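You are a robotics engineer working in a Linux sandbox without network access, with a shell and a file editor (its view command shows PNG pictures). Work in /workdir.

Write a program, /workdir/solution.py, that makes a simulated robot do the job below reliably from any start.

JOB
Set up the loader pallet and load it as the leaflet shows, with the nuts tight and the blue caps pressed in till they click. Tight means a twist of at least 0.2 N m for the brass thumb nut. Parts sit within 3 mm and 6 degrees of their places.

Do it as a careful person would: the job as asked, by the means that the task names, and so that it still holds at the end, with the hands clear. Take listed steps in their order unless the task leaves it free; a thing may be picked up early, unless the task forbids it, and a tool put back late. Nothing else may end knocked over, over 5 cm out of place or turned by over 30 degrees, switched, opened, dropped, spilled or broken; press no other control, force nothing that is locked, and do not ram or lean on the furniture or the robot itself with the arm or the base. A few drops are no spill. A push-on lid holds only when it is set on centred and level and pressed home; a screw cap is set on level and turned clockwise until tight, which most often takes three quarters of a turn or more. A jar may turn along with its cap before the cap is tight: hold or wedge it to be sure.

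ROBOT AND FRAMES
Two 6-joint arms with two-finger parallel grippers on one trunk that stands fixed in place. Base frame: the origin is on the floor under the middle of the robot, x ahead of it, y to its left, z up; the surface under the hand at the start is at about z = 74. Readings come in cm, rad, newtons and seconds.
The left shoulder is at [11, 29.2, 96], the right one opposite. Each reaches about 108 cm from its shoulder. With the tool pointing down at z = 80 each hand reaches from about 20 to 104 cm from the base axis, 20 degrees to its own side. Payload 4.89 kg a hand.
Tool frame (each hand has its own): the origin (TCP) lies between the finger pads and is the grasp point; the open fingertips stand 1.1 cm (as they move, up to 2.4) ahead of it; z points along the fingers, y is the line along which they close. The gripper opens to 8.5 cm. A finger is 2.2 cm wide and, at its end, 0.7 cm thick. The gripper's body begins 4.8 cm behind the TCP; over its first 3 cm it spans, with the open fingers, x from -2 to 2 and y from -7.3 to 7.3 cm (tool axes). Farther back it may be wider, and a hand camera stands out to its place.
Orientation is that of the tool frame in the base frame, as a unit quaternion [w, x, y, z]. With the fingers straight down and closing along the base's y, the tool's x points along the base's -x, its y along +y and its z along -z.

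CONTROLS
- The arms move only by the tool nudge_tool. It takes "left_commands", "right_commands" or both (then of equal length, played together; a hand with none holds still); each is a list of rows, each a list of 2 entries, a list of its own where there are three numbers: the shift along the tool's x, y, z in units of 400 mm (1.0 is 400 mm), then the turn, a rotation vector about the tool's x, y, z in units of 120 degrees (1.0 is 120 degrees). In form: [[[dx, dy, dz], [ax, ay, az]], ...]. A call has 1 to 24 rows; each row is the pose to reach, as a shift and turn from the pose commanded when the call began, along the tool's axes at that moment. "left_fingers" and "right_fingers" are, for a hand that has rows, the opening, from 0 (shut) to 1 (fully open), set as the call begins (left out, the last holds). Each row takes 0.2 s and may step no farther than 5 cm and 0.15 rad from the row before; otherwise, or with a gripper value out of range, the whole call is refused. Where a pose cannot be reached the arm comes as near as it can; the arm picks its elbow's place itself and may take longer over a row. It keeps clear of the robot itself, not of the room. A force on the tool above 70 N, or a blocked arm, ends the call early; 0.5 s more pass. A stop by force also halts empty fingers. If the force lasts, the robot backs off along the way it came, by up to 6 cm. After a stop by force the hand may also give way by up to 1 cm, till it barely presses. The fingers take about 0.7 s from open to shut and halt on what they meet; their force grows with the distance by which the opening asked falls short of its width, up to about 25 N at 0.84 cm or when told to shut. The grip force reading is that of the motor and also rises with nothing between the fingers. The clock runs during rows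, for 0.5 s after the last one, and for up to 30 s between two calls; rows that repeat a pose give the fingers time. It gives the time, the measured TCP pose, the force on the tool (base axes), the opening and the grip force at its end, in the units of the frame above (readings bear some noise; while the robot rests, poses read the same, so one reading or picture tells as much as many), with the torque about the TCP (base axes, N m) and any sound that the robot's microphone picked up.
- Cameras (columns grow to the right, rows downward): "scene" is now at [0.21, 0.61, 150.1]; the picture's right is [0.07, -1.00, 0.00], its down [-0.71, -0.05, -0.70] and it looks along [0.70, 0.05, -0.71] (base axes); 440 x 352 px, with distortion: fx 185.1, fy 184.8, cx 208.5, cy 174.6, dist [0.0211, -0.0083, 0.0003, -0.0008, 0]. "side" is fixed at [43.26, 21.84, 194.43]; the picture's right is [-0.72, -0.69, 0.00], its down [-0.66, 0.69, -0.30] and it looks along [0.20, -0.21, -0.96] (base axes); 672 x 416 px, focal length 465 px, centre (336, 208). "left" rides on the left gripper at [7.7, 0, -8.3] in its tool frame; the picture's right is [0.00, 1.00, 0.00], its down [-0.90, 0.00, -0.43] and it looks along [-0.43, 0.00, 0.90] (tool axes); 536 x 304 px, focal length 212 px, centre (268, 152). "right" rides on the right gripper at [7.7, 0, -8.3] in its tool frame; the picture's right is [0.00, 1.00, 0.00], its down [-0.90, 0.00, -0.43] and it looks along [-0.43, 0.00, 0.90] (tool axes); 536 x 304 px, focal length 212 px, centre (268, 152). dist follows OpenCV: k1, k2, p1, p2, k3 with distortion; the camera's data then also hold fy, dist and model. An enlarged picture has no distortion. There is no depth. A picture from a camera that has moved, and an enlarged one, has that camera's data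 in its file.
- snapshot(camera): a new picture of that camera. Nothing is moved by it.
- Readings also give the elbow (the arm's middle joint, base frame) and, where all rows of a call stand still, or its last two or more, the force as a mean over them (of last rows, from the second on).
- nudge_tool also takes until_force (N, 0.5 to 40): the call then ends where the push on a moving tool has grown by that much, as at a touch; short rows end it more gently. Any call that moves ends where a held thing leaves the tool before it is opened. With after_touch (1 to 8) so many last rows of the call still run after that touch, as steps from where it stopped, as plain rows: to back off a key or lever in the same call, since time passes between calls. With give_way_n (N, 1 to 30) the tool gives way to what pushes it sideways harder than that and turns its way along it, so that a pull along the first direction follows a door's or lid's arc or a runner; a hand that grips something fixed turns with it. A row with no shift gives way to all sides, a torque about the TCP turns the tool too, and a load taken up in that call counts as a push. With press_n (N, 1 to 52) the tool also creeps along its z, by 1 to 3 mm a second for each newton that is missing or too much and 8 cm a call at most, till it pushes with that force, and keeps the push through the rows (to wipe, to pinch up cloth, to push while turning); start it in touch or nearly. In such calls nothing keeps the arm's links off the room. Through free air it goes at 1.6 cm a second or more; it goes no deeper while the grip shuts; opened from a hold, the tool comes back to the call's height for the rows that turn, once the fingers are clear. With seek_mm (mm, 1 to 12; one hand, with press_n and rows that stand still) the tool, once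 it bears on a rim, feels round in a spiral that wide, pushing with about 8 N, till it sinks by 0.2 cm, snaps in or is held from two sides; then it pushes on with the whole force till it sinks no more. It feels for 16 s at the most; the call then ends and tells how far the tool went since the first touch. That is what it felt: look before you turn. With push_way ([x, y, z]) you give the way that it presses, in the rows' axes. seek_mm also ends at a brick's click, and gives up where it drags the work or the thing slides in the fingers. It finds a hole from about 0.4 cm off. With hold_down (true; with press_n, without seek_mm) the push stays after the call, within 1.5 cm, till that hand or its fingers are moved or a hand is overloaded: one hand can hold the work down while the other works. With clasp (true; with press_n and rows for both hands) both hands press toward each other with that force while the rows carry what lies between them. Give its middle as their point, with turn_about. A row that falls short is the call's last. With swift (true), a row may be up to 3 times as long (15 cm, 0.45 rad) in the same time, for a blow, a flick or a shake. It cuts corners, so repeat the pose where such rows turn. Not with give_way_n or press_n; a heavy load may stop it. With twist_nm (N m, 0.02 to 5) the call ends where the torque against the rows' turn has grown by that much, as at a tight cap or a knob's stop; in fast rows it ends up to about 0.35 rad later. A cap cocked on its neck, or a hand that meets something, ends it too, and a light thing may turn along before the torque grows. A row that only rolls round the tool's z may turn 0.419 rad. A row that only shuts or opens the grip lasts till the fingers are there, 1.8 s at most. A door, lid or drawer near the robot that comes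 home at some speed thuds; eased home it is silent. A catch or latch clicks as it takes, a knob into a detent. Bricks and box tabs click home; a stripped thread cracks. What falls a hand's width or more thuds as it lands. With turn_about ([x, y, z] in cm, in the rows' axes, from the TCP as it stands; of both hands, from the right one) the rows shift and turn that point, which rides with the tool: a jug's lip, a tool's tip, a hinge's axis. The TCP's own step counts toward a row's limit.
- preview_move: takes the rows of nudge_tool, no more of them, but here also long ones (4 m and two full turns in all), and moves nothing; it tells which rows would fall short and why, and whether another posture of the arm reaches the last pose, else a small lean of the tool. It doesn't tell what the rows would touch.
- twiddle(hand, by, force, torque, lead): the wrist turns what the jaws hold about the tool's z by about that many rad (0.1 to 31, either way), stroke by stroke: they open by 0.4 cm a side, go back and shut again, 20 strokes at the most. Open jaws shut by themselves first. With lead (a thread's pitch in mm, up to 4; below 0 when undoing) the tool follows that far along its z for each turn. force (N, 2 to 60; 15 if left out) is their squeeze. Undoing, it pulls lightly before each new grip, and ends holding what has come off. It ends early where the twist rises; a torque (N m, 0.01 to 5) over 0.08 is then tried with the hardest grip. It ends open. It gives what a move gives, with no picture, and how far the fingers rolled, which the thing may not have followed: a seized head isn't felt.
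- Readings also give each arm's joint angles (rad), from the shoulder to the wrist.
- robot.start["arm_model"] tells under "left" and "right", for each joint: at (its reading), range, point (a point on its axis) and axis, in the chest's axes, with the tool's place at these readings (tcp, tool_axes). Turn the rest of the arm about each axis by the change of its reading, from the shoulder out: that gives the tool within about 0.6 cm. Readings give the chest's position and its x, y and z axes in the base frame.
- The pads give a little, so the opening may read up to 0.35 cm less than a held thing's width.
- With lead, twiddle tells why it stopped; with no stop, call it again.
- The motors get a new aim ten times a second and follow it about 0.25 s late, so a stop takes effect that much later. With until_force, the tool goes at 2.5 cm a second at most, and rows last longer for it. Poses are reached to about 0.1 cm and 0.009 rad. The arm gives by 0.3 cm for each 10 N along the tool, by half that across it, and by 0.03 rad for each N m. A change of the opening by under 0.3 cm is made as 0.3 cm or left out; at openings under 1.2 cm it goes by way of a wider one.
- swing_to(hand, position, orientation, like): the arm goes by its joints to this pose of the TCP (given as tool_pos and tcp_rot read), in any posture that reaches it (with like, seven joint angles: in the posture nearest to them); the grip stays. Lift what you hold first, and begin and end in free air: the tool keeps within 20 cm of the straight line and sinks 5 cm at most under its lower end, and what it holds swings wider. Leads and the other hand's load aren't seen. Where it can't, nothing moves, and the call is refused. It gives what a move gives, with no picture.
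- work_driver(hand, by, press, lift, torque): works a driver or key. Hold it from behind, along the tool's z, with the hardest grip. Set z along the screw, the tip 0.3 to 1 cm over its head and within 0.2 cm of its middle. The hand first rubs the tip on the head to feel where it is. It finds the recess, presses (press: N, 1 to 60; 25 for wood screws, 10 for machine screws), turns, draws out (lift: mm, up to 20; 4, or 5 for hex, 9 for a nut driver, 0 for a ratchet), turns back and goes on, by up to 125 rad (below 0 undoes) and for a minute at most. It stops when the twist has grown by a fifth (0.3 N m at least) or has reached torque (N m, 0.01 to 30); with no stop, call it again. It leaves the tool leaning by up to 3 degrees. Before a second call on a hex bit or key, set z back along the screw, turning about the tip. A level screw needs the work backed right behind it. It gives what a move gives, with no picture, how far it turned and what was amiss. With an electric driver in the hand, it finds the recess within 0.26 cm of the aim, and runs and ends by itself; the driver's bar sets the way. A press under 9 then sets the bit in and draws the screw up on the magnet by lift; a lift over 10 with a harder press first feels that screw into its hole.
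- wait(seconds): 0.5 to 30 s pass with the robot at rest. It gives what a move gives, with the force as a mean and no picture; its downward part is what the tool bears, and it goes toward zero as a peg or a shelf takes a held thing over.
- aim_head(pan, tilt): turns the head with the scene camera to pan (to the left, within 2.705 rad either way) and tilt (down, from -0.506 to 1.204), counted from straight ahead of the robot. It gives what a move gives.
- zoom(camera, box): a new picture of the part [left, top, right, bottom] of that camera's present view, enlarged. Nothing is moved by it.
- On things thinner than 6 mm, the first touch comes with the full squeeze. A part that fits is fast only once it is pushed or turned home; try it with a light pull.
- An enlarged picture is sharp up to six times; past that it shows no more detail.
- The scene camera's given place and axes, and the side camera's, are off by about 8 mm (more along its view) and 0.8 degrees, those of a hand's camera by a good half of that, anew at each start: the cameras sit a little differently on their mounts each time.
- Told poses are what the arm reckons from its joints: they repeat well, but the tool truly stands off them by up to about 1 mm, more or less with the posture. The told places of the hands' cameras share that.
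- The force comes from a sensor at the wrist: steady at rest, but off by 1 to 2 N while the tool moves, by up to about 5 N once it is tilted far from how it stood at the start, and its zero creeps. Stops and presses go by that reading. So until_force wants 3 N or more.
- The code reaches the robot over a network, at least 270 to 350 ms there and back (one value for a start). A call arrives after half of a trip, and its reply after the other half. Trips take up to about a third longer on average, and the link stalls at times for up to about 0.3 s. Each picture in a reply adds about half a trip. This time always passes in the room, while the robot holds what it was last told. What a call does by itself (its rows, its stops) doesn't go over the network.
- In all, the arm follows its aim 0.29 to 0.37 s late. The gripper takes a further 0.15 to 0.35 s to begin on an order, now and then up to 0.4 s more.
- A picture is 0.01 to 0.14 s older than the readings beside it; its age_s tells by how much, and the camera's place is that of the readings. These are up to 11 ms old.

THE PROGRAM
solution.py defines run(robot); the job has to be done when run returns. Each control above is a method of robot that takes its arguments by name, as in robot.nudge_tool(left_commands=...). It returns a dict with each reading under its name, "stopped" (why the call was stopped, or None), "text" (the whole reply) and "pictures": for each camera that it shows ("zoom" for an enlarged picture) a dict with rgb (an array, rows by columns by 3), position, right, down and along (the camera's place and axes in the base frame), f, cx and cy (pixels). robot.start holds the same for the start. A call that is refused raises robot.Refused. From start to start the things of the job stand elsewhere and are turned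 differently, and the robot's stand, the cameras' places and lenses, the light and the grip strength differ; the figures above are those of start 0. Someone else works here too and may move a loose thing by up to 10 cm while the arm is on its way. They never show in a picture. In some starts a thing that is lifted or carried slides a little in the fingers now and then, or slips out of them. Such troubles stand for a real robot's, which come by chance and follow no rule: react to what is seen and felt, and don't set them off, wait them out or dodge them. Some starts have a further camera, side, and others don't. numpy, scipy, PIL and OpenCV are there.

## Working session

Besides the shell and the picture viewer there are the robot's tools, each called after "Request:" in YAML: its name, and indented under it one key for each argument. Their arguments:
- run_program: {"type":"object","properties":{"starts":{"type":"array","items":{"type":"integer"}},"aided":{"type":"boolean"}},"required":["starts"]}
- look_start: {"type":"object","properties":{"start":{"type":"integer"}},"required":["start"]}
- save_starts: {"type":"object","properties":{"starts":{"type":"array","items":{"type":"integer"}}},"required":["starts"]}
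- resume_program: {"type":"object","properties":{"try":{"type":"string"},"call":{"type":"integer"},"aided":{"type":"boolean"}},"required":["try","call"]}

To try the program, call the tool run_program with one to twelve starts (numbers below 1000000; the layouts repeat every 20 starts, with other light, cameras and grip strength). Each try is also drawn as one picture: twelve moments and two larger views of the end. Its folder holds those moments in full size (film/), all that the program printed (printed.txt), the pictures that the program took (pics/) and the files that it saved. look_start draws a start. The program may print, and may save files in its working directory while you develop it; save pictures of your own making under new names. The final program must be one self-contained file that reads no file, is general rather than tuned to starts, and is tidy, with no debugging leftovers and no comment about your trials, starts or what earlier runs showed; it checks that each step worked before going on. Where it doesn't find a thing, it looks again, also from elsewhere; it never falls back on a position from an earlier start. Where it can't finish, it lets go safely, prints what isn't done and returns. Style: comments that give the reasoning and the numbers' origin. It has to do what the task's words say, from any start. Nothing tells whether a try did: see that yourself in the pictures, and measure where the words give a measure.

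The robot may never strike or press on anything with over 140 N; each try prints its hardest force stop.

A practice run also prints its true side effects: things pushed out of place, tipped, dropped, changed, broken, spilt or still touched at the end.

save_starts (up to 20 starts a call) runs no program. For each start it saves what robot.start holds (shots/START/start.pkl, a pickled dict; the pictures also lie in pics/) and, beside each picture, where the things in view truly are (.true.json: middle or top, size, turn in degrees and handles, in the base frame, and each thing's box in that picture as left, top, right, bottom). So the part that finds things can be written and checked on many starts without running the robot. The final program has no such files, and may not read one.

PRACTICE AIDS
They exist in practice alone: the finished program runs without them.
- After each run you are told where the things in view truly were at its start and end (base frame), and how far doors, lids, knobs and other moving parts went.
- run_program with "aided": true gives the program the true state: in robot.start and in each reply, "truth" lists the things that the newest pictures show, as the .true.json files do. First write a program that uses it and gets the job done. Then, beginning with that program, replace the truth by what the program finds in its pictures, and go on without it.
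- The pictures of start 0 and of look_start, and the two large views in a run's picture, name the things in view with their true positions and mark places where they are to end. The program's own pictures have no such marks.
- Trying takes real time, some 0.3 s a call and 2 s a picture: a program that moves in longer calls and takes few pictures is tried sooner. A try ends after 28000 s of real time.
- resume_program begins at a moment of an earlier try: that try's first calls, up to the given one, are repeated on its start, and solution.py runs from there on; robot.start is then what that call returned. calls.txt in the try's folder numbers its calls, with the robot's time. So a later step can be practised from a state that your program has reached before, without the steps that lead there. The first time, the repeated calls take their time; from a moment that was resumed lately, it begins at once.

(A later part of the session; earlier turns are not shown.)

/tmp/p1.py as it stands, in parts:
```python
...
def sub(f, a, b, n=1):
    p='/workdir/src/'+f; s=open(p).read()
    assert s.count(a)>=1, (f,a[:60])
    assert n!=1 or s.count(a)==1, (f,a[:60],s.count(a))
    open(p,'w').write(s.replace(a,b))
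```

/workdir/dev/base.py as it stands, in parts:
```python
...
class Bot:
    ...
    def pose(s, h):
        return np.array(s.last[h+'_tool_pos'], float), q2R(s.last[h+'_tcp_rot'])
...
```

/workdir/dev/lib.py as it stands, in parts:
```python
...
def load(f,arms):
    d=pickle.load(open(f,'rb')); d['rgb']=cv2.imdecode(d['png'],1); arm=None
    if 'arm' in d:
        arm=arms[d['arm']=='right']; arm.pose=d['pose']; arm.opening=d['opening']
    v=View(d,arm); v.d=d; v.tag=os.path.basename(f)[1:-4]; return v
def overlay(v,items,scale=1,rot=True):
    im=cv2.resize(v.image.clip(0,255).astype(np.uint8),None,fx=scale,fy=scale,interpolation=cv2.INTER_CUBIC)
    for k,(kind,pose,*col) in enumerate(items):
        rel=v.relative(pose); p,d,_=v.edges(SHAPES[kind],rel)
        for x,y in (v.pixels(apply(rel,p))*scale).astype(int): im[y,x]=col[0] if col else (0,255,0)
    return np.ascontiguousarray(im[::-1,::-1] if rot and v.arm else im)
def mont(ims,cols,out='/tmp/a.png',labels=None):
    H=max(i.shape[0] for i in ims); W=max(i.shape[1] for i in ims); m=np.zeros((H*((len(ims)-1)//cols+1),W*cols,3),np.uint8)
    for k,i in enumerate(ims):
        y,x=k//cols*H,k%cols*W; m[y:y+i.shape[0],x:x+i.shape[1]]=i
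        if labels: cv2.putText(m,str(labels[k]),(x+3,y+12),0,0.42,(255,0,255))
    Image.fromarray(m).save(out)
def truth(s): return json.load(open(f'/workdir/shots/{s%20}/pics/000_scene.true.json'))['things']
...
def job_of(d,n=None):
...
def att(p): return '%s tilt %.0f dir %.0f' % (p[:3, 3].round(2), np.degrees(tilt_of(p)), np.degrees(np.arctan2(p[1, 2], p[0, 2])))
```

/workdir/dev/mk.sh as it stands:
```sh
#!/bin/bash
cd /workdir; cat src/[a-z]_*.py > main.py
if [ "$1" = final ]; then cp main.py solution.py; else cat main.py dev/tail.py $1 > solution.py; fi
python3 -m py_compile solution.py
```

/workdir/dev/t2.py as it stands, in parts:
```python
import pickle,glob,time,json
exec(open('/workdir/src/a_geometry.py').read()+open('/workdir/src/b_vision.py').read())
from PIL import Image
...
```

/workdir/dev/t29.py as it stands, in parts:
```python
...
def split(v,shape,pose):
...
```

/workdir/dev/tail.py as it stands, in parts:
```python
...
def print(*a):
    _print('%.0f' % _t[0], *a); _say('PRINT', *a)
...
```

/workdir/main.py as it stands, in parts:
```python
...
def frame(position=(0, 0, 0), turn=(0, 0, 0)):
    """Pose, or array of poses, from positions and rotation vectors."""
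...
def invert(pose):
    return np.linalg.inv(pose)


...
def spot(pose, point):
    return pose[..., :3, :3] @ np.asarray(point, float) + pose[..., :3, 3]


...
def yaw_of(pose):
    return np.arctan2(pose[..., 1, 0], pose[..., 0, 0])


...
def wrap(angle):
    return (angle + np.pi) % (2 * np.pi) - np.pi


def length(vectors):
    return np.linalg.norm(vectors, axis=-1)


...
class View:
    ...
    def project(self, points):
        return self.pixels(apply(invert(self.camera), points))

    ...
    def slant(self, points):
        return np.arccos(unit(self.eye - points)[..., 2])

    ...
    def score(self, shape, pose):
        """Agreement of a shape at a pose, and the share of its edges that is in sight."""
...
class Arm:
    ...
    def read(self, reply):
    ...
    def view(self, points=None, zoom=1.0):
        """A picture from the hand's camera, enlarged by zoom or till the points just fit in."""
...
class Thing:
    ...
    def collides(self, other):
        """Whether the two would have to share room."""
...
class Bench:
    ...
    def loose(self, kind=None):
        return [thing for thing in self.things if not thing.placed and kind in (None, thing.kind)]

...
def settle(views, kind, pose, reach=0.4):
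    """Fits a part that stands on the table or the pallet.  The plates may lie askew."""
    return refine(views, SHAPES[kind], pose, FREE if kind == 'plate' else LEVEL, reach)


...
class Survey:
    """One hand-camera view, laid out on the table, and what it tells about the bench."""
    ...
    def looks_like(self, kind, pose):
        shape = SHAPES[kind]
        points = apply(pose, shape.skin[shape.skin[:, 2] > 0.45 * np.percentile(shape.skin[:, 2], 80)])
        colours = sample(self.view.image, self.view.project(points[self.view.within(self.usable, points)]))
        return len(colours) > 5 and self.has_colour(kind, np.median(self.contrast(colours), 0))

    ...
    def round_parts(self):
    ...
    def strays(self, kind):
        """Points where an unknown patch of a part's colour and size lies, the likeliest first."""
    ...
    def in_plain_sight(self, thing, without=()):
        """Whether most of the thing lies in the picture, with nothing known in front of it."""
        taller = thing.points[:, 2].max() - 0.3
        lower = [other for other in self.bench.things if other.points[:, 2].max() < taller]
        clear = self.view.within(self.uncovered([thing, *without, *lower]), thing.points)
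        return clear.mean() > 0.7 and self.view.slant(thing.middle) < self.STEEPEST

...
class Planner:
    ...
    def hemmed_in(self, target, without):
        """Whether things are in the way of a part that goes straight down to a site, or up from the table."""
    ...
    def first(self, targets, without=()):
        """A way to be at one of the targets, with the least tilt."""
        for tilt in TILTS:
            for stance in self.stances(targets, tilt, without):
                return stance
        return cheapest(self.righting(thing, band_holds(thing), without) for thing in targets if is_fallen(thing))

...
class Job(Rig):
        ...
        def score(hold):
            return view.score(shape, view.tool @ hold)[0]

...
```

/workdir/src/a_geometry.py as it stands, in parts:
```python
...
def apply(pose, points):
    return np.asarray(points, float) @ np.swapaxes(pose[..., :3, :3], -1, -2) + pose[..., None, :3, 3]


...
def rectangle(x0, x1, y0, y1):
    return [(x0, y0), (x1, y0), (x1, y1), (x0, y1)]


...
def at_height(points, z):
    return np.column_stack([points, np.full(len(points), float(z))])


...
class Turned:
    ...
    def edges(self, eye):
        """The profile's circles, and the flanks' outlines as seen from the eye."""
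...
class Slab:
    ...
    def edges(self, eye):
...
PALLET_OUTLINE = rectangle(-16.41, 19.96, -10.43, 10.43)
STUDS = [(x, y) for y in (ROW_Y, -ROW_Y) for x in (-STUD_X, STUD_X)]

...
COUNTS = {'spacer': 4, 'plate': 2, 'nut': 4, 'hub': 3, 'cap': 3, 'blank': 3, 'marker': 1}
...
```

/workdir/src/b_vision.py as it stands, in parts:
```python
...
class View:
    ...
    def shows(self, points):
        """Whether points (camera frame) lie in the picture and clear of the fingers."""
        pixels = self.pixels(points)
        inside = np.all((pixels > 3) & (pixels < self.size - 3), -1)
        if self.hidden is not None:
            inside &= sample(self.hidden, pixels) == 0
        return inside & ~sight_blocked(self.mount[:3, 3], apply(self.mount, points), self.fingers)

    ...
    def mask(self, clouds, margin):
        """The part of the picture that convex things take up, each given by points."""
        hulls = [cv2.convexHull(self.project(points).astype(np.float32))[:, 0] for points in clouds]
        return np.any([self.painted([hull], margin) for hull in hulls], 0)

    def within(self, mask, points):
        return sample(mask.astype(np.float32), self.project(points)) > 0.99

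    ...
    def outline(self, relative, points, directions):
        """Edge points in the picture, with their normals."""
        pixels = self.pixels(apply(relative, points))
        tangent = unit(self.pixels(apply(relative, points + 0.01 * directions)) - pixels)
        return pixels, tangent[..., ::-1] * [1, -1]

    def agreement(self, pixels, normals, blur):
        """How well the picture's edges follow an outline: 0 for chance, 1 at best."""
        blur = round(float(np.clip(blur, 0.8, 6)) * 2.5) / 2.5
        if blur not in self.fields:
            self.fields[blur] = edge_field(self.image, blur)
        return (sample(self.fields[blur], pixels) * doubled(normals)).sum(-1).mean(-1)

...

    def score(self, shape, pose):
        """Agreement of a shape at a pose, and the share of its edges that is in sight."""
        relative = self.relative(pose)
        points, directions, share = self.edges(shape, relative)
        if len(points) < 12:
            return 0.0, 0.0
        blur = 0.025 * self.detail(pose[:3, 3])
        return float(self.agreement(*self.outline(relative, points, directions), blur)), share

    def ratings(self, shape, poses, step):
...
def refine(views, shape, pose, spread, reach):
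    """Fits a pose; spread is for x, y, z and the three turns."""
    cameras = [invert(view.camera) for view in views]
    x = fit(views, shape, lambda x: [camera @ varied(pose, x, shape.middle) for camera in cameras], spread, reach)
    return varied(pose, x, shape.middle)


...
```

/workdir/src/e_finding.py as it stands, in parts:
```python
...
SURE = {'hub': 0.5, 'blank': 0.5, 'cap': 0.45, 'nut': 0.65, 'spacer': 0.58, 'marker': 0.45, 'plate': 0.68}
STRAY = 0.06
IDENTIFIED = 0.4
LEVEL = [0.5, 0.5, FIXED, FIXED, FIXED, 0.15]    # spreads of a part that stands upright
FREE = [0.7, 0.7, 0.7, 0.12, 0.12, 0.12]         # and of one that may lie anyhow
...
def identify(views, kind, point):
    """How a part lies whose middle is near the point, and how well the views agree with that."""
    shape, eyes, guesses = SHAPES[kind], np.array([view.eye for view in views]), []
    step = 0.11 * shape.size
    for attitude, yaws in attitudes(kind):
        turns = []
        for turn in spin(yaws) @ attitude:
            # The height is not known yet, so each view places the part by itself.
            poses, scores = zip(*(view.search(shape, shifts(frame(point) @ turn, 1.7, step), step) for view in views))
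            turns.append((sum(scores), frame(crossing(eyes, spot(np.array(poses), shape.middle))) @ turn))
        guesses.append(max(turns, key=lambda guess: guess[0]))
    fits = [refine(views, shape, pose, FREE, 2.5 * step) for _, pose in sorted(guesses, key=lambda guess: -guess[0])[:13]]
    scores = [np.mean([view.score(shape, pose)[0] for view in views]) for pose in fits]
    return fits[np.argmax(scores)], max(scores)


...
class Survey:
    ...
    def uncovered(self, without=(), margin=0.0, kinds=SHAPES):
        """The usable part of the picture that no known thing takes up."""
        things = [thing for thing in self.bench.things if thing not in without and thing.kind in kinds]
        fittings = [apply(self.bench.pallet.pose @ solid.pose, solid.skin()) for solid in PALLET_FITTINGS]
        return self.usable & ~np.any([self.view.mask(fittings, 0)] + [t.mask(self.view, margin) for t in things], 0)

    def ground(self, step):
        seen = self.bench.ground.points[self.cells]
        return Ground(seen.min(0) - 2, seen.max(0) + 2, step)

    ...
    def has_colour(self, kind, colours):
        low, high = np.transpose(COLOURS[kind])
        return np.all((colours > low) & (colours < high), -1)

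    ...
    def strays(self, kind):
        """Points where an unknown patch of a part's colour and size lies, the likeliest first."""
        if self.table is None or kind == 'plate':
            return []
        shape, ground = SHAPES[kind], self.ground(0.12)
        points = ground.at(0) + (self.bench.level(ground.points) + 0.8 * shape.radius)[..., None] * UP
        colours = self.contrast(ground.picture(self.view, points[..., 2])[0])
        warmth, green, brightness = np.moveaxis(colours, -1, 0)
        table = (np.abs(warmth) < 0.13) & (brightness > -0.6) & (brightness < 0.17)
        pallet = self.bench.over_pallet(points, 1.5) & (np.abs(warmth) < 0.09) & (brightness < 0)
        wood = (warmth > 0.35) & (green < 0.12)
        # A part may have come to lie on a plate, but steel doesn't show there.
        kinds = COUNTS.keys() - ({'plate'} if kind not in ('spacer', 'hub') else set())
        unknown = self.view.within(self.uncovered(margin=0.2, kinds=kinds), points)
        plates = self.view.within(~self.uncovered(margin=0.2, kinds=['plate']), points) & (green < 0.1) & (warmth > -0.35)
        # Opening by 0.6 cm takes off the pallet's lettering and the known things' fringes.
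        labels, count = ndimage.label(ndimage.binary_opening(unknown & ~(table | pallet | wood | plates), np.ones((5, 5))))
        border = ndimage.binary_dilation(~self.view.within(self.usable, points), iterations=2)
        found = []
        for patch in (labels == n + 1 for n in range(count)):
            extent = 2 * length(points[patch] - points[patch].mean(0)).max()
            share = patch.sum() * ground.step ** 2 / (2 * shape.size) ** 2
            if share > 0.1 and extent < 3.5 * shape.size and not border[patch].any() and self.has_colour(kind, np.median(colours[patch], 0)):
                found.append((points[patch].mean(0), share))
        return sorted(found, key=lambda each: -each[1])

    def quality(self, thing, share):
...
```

View /tmp/b.png

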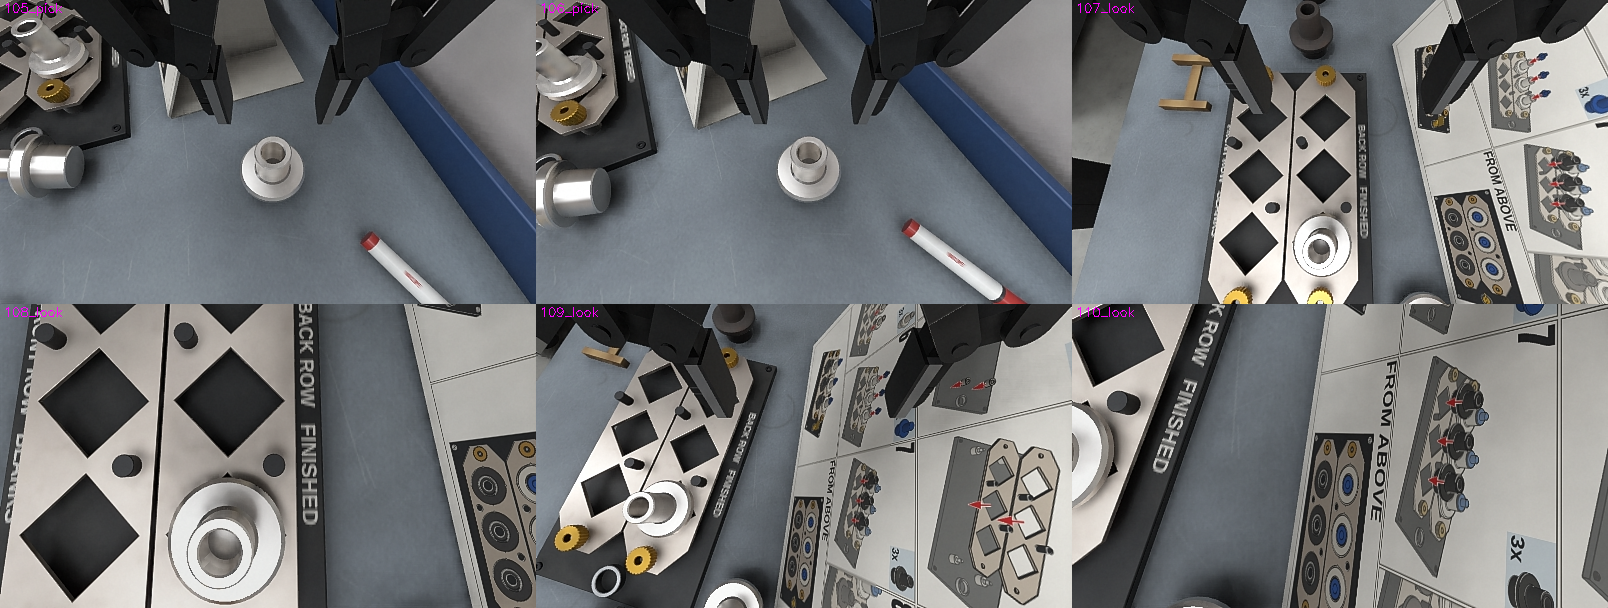

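View /tmp/a.png

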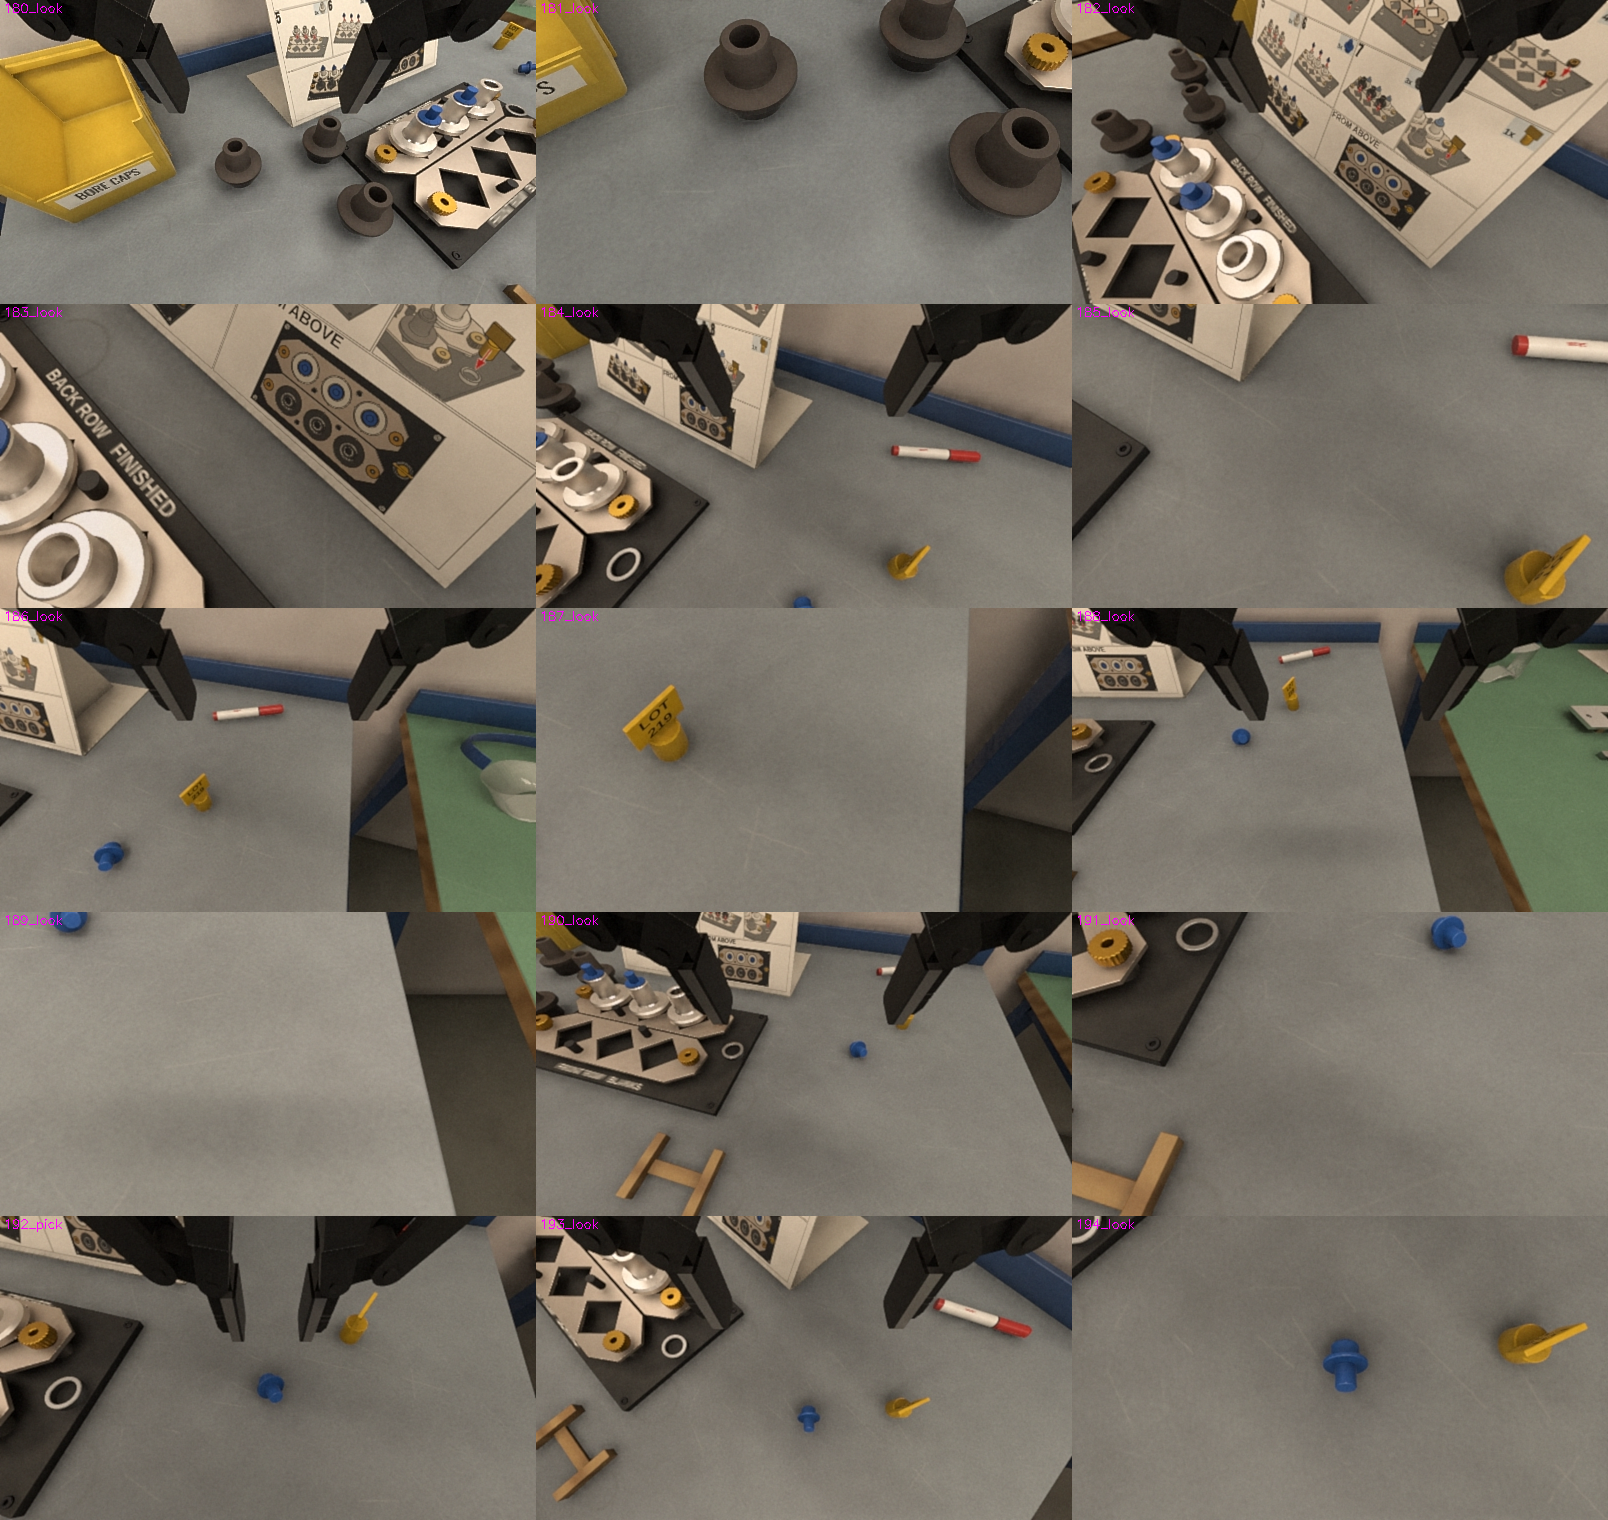

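```bash
cd /workdir/dev; cat > t31.py <<'EOF'
from lib import *
d='017_start14'; J=job_of(d,130); B=J.bench
p=np.array([74.8,-15.5,77.6]); print(spot(invert(B.pallet.pose),p))
ims=[];labs=[]
for f in sorted(glob.glob(f'/workdir/runs/{d}/v1[0-6]*_look.pkl')):
    v=load(f,J.arms); px=v.project(p[None])[0]
    if np.all(px>30)&np.all(px<v.size-30) and v.slant(p)<0.85 and int(v.tag[:3])>106:
        S=Survey(v,B)
        if S.table is None: print(v.tag,'no table'); continue
        c=[(k,q) for k,q in S.round_parts() if length(q[:2,3]-p[:2])<4]
        print(v.tag,'slant %.2f'%v.slant(p),[(k,q[:3,3]) for k,q in c],S.strays('hub'))
        for k,q in c:
            t=Thing(k,q); print('   ',k,'rivals',[(o.kind,o.placed) for o in B.things if o.collides(t)],'looks',S.looks_like(k,q),'plain',S.in_plain_sight(t),v.score(t.shape,settle([v],k,q)))
        ims.append(overlay(v,[('hub',frame((74.8,-15.5,74)))])); labs.append(v.tag)
mont(ims[:9],3,labels=labs)
EOF
python3 t31.py
```

```text
[16.59 15.6   2.35]
119_look slant 0.33 [] [(array([ 61.87, -21.85,  76.65]), np.float64(0.546111111111111))]
120_look slant 0.33 [] [(array([ 61.92, -21.8 ,  76.65]), np.float64(0.5288888888888889))]
126_look slant 0.72 [] []
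146_look slant 0.36 [] []
147_look slant 0.36 [] []
148_look slant 0.55 [] [(array([ 91.94, -42.8 ,  76.64]), np.float64(0.24972222222222218))]
168_look slant 0.11 [] []
169_look slant 0.11 [] []
```

View /tmp/a.png

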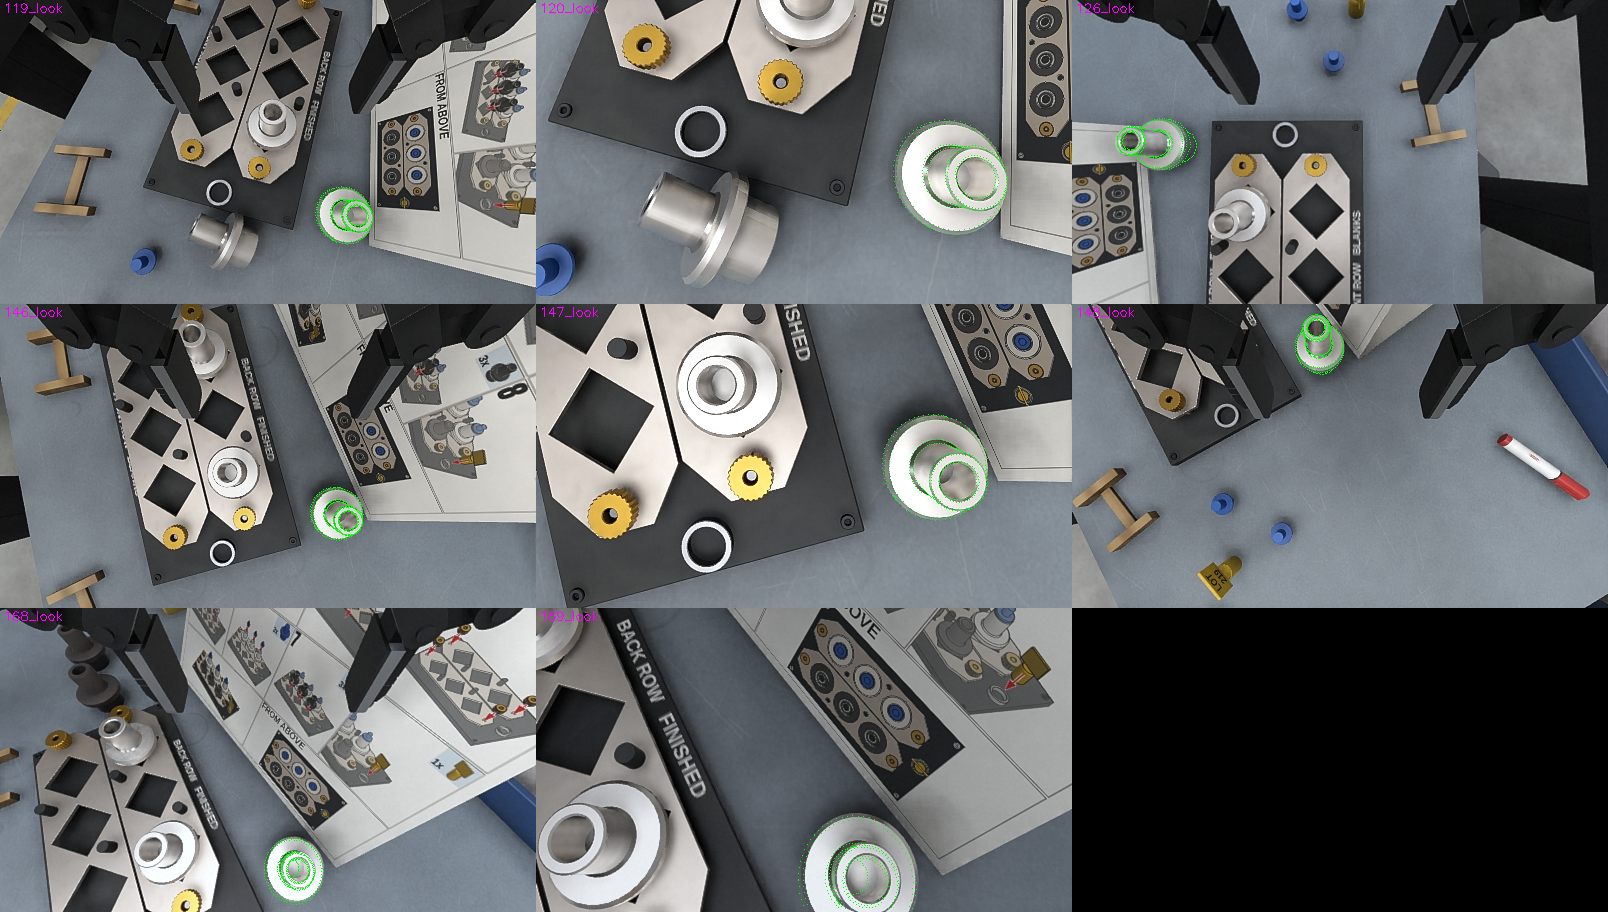

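```bash
cd /workdir/dev; cat > t31.py <<'EOF'
from lib import *
d='017_start14'; J=job_of(d,130); B=J.bench
print([ (t.kind,att(t.pose),np.degrees(yaw_of(t.pose))) for t in B.furniture]); print([ (t['name'],t.get('middle'),t.get('turn')) for t in truth(14) if 'leaf' in t['name']])
ims=[];labs=[]
for n in (119,146,168):
    v=load(glob.glob(f'/workdir/runs/{d}/v{n}_look.pkl')[0],J.arms); S=Survey(v,B)
    im=overlay(v,[(t.kind,t.pose) for t in B.furniture],rot=False); im[~S.usable]//=2
    ims.append(im[::-1,::-1].copy())
mont(ims[:9],3)
EOF
python3 t31.py; python3 -c "
import json;print(json.dumps(json.load(open('/workdir/shots/14/pics/000_scene.true.json'))['things'][:3]))"
```

```text
[('leaflet', '[75.08  3.43 74.05] tilt 0 dir 10', np.float64(-88.9307746640575)), ('bin', '[89.39 50.76 74.05] tilt 0 dir 3', np.float64(-87.29546179765676))]
[]
[{"name": "plate spacer", "centre": [60.3, 41.9, 74.8], "size": [2.0, 2.0, 1.5], "yaw": -177.0, "tilt": 0, "foot_top_z": [74.0, 75.5], "box": [126, 166, 132, 172]}, {"name": "plate spacer", "centre": [49.8, 32.5, 74.8], "size": [2.0, 2.0, 1.5], "yaw": 124.0, "tilt": 0, "foot_top_z": [74.0, 75.5], "box": [140, 186, 145, 191]}, {"name": "plate spacer", "centre": [54.4, 44.9, 74.8], "size": [2.0, 2.0, 1.5], "yaw": 73.0, "tilt": 0, "foot_top_z": [74.0, 75.5], "box": [115, 176, 121, 181]}]
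```

View /tmp/a.png

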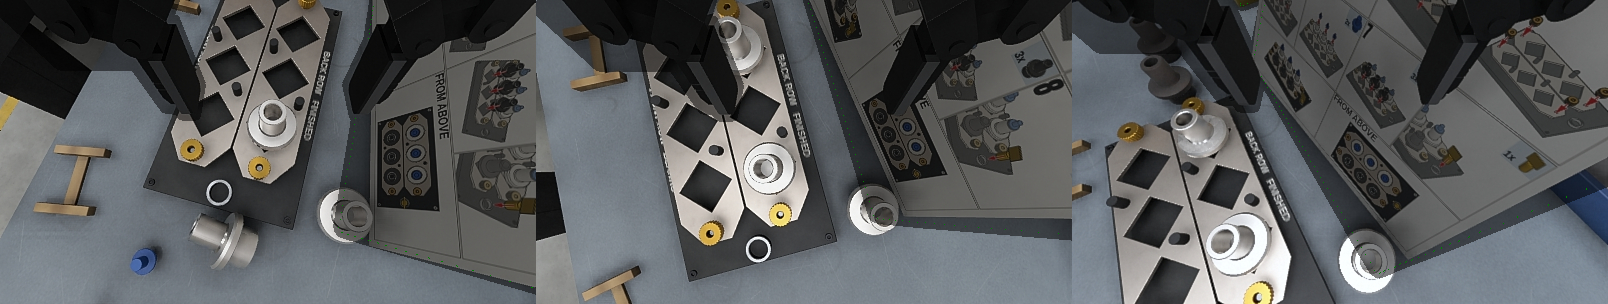

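```bash
cd /workdir/dev; cat > t32.py <<'EOF'
from lib import *
for d in sorted(glob.glob('/workdir/runs/01[567]_start*')):
    d=os.path.basename(d); s=int(d.split('start')[1])
    try: J=job_of(d)
    except Exception as e: print(d,e); continue
    L=J.bench.furniture[0]
    print(d,att(L.pose)[:22],'%.1f'%np.degrees(yaw_of(L.pose)),'in pallet',spot(invert(J.bench.pallet.pose),L.pose[:3,3]),'%.1f'%np.degrees(wrap(yaw_of(L.pose)-yaw_of(J.bench.pallet.pose))))
d='017_start14'; J=job_of(d,130); B=J.bench
ims=[]
for n in (10,12,29,31,41,107):
    v=load(glob.glob(f'/workdir/runs/{d}/v{n:03d}_*.pkl')[0],J.arms); S=Survey(v,B)
    im=overlay(v,[(t.kind,t.pose) for t in B.furniture],rot=False); im[~S.usable]//=2
    ims.append(im[::-1,::-1].copy())
mont(ims[:9],3)
print(set(t['name'] for t in truth(14)))
EOF
python3 t32.py
```

```text
015_start20 [101.4   -8.77  73.95] -84.8 in pallet [ 9.76 22.39 -1.2 ] 5.2
015_start21 [88.27 -8.22 73.92] ti -92.2 in pallet [ 4.2 19.3 -1.2] -2.2
015_start24 [84.01 -1.91 73.87] ti -87.0 in pallet [-1.95 20.01 -1.2 ] 3.0
015_start27 [ 92.86 -12.38  73.98] -91.0 in pallet [-1.62 23.88 -1.2 ] -0.9
015_start28 [97.93 -9.9  73.95] ti -89.8 in pallet [ 0.94 18.96 -1.2 ] 0.1
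015_start30 [91.17 -5.1  73.98] ti -82.2 in pallet [ 1.12 22.15 -1.2 ] 7.8
015_start34 [74.83  3.26 73.93] ti -89.0 in pallet [-2.22 15.82 -1.2 ] 1.0
015_start36 [ 79.74 -28.14  73.93] -85.8 in pallet [14.18 20.77 -1.2 ] 4.2
015_start37 [97.39 -5.   73.97] ti -85.8 in pallet [ 0.93 23.39 -1.2 ] 4.2
015_start38 [ 84.94 -10.29  73.96] -87.1 in pallet [11.37 20.91 -1.2 ] 2.8
016_start0 [101.13  -8.78  73.92] -85.0 in pallet [ 9.8 22.2 -1.2] 5.0
016_start1 [88.41 -8.27 73.93] ti -92.2 in pallet [ 4.22 19.41 -1.2 ] -2.2
016_start2 [92.83 -2.14 73.92] ti -90.0 in pallet [-1.76 18.79 -1.2 ] -0.1
016_start3 [84.91  3.6  74.04] ti -89.8 in pallet [-7.62 20.93 -1.2 ] 0.2
016_start5 [99.84 -2.72 73.94] ti -94.0 in pallet [ 3.74 20.84 -1.2 ] -4.1
016_start6 [97.49 -7.09 73.96] ti -88.1 in pallet [ 3.1  18.46 -1.2 ] 1.8
017_start11 [82.98 -4.97 74.  ] ti -90.0 in pallet [ 1.   18.96 -1.2 ] -0.0
017_start12 [ 92.45 -11.04  74.02] -93.0 in pallet [ 2.07 23.39 -1.2 ] -3.0
017_start13 [92.06 -6.04 74.02] ti -86.1 in pallet [ 6.94 23.1  -1.2 ] 4.1
017_start14 [75.08  3.43 74.05] ti -88.9 in pallet [-2.35 15.95 -1.2 ] 0.9
017_start15 [92.79 -7.94 73.9 ] ti -93.8 in pallet [-1.14 13.91 -1.2 ] -3.7
017_start20 [101.41  -8.77  73.97] -84.8 in pallet [ 9.73 22.41 -1.2 ] 5.2
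017_start21 [88.28 -8.16 73.94] ti -92.2 in pallet [ 4.16 19.3  -1.2 ] -2.2
017_start7 [ 93.03 -12.4   73.92] -90.8 in pallet [-1.6  24.04 -1.2 ] -0.8
017_start8 [98.03 -9.85 73.87] ti -89.9 in pallet [ 0.9  19.03 -1.2 ] 0.0
017_start9 [ 82.31 -16.19  74.08] -89.0 in pallet [ 7.08 23.39 -1.2 ] 1.1
{'cast blank', 'pocket plate', 'yellow lot marker', 'brass thumb nut', 'finished hub', 'plate spacer'}
```

View /tmp/a.png

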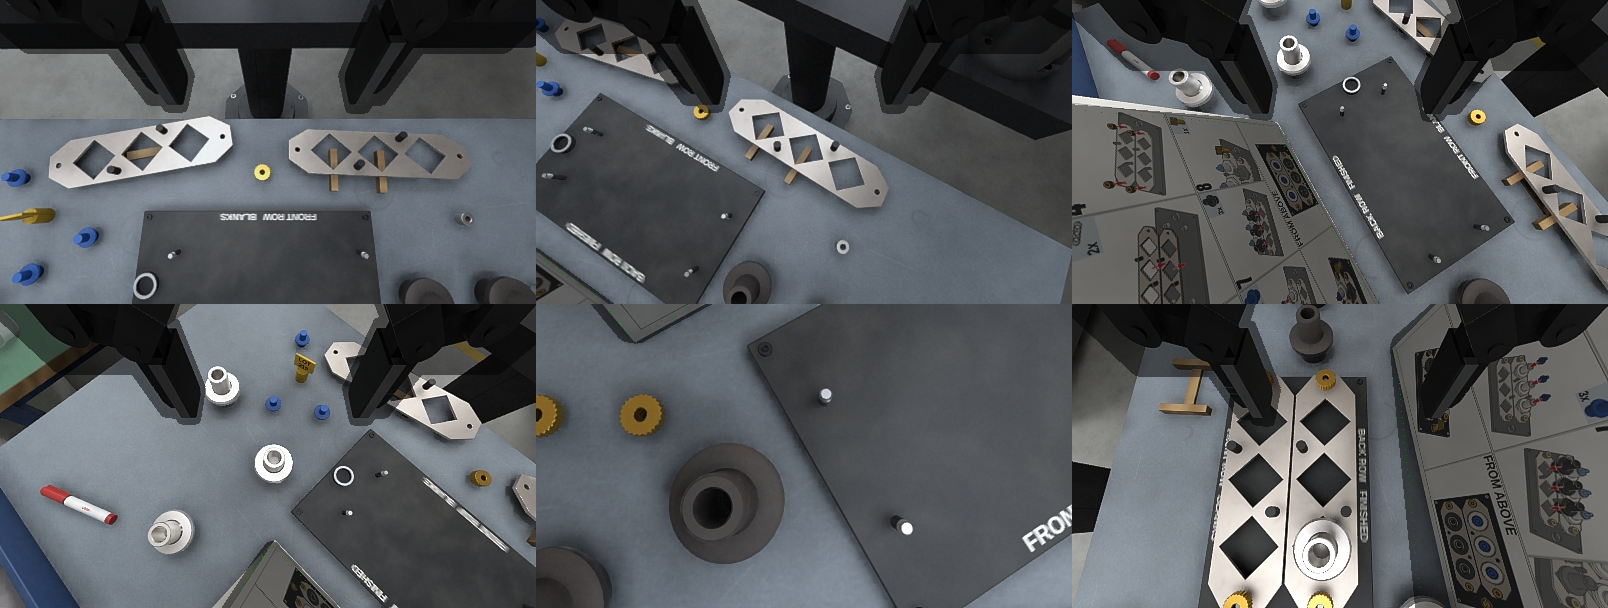

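```bash
cd /workdir/dev; grep '#' ../runs/017_start13/moves.txt | tail -8 | cut -c1-150; cat > t33.py <<'EOF'
from lib import *
d='017_start13'; J=job_of(d,999); B=J.bench; P=J.planner
for t in B.things:
    if t.kind=='plate': print(t.placed,att(t.pose),np.degrees(yaw_of(t.pose)))
t=B.loose('plate')[0]; sites=[s for s in J.sites if s.kind=='plate' and not s.thing]
print('hemmed',P.hemmed_in(t,[t]),P.hemmed_in(sites[0],[t]),'first',P.first([t]).cost,P.first(sites,[t]).cost)
vs=[load(f,J.arms) for f in sorted(glob.glob(f'/workdir/runs/{d}/v*.pkl'))[-4:]]
mont([overlay(v,[(x.kind,x.pose) for x in B.things if x.kind=='plate'],1.5) for v in vs],2,labels=[v.tag for v in vs])
EOF
python3 t33.py
```

```text
   # PICK plate left cost 0.05 [50.82 19.44 75.38] tilt 1 dir 11 lean 1 width 1.2 bbbccchhhmnnnnp
   # STEP plate view 60 cpu 118
   # DROP plate [66.94  6.24 82.52] tilt 0 dir 64 row 4 of 7
   # PRINT a plate has left the fingers
   # STEP plate view 60 cpu 118
   # STEP plate view 68 cpu 130
   # PRINT giving up: no plate can be brought to its site
   # PRINT not done: a plate is not in place; a nut is not in place; a nut is not in place; a nut is not in place; a nut is not in place; a hub is not
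True [64.64  0.98 76.67] tilt 0 dir 95 -89.89761367346057
False [60.21 11.5  75.88] tilt 21 dir 179 94.35415236603927
hemmed True False first inf 0.023242517577493384
```

View /tmp/a.png

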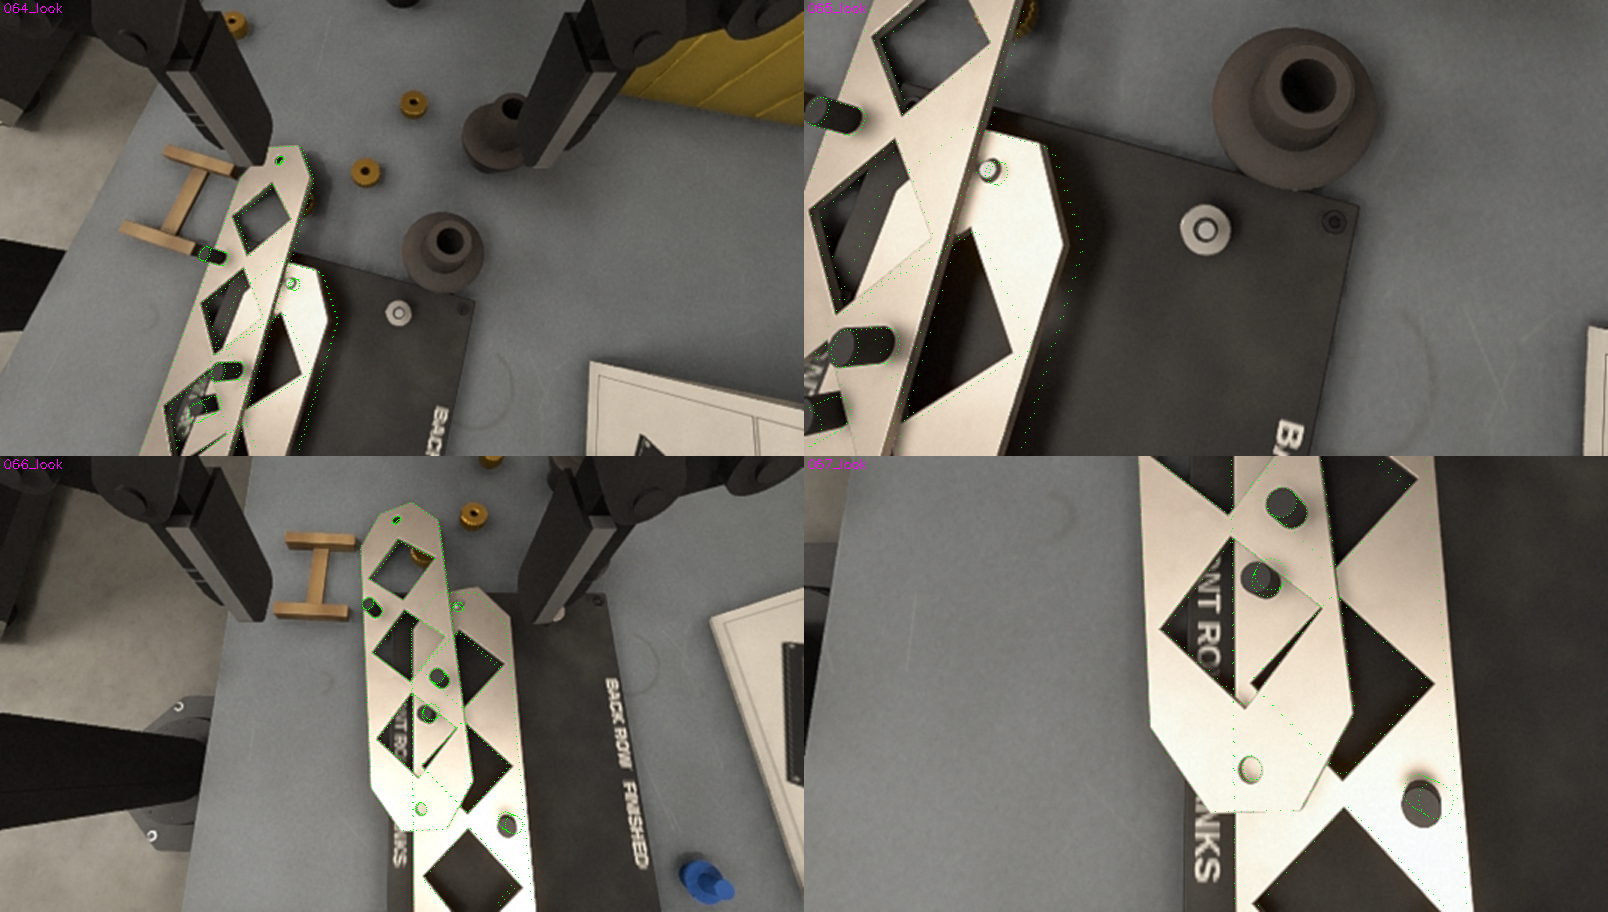

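```bash
cd /workdir; cat /tmp/p1.py; cp -r src dev/snap/018; cat > /tmp/e1.py <<'EOF'
exec(open('/tmp/p1.py').read())
sub('b_vision.py','''    def score(self, shape, pose):
        """Agreement of a shape at a pose, and the share of its edges that is in sight."""
        relative = self.relative(pose)
        points, directions, share = self.edges(shape, relative)
        if len(points) < 12:
            return 0.0, 0.0
        blur = 0.025 * self.detail(pose[:3, 3])
        return float(self.agreement(*self.outline(relative, points, directions), blur)), share
''','''    def score(self, shape, pose, apart=0.001):
        """Agreement of a shape at a pose, and the share of its edges that is in sight.

        Edges that show less than apart (cm) from one another count once.
        """
        relative = self.relative(pose)
        points, directions, share = self.edges(shape, relative)
        if len(points) < 12:
            return 0.0, 0.0
        detail = self.detail(pose[:3, 3])
        pixels, normals = self.outline(relative, points, directions)
        distinct = np.unique(np.round(pixels / (apart * detail)), axis=0, return_index=True)[1]
        return float(self.agreement(pixels[distinct], normals[distinct], 0.025 * detail)), share
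''')
sub('e_finding.py','''STRAY = 0.06
IDENTIFIED = 0.4
''','''IDENTIFIED = 0.42    # the same in a close look, where a right fit gives 0.5 to 0.85
''')
sub('e_finding.py','''    fits = [refine(views, shape, pose, FREE, 2.5 * step) for _, pose in sorted(guesses, key=lambda guess: -guess[0])[:13]]
    scores = [np.mean([view.score(shape, pose)[0] for view in views]) for pose in fits]
    return fits[np.argmax(scores)], max(scores)
''','''    guesses.sort(key=lambda guess: -guess[0])
    fits = [refine(views, shape, pose, FREE, 2.5 * step) for _, pose in guesses[:13]]
    # Seen edge on, all of a part's circles would match one straight line, so they count once.
    scores = np.array([[view.score(shape, pose, 0.15)[0] for view in views] for pose in fits])
    best = scores.mean(1).argmax()
    return fits[best], scores[best].min()
''')
sub('e_finding.py','''        # A part may have come to lie on a plate, but steel doesn't show there.
        kinds = COUNTS.keys() - ({'plate'} if kind not in ('spacer', 'hub') else set())
        unknown = self.view.within(self.uncovered(margin=0.2, kinds=kinds), points)
        plates = self.view.within(~self.uncovered(margin=0.2, kinds=['plate']), points) & (green < 0.1) & (warmth > -0.35)
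        # Opening by 0.6 cm takes off the pallet's lettering and the known things' fringes.
        labels, count = ndimage.label(ndimage.binary_opening(unknown & ~(table | pallet | wood | plates), np.ones((5, 5))))
        border = ndimage.binary_dilation(~self.view.within(self.usable, points), iterations=2)
        found = []
        for patch in (labels == n + 1 for n in range(count)):
            extent = 2 * length(points[patch] - points[patch].mean(0)).max()
            share = patch.sum() * ground.step ** 2 / (2 * shape.size) ** 2
            if share > 0.1 and extent < 3.5 * shape.size and not border[patch].any() and self.has_colour(kind, np.median(colours[patch], 0)):
                found.append((points[patch].mean(0), share))
        return sorted(found, key=lambda each: -each[1])
''','''        # On the plates and the pallet's lettering only a coloured part shows.
        lettering = self.view.mask([apply(self.bench.pallet.pose, at_height(strip, 0)) for strip in LETTERING], 1)
        bright = ~self.view.within(self.uncovered(margin=0.2, kinds=['plate']) & ~lettering, points)
        bright &= (green < 0.1) & (warmth > -0.35) | (kind in ('spacer', 'hub'))
        unknown = self.view.within(self.uncovered(margin=0.2, kinds=COUNTS.keys() - {'plate'}), points)
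        unknown &= ~(table | pallet | wood | bright)
        # Opening by 0.6 cm takes off the known things' fringes.
        labels, count = ndimage.label(ndimage.binary_opening(unknown, np.ones((5, 5))))
        border = ndimage.binary_dilation(~self.view.within(self.usable, points), iterations=2)
        found = []
        for patch in (labels == n + 1 for n in range(count)):
            extent = 2 * length(points[patch] - points[patch].mean(0)).max()
            share = patch.sum() * ground.step ** 2 / (2 * shape.size) ** 2
            fits = share > 0.1 and extent < 3.5 * shape.size and not border[patch].any()
            if fits and self.has_colour(kind, np.median(colours[patch], 0)):
                found.append((points[patch].mean(0), share))
        return found
''')
sub('e_finding.py','''"""Points where an unknown patch of a part's colour and size lies, the likeliest first."""''',
 '''"""Points where an unknown patch of a part's colour and size lies, each with how much of the part it makes."""''')
sub('a_geometry.py','''STUDS = [''','''LETTERING = [rectangle(-8.5, 8.5, 8.4 * side, 10.2 * side) for side in (-1, 1)]
STUDS = [''')
EOF
python3 /tmp/e1.py; dev/mk.sh; cd dev; cat > t34.py <<'EOF'
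from lib import *
ims=[]
for d,n in (('017_start7',66),('017_start7',51),('017_start21',86),('017_start14',108)):
    J=job_of(d,n); B=J.bench; v=load(glob.glob(f'/workdir/runs/{d}/v{n:03d}_*.pkl')[0],J.arms)
    m=v.mask([apply(B.pallet.pose, at_height(strip, 0)) for strip in LETTERING], 1)
    im=overlay(v,[],rot=False); im[m,1]//=2; ims.append(im[::-1,::-1].copy())
mont(ims,2)
EOF
python3 t34.py
```

```text
import re
def sub(f, a, b, n=1):
    p='/workdir/src/'+f; s=open(p).read()
    assert s.count(a)>=1, (f,a[:60])
    assert n!=1 or s.count(a)==1, (f,a[:60],s.count(a))
    open(p,'w').write(s.replace(a,b))
```

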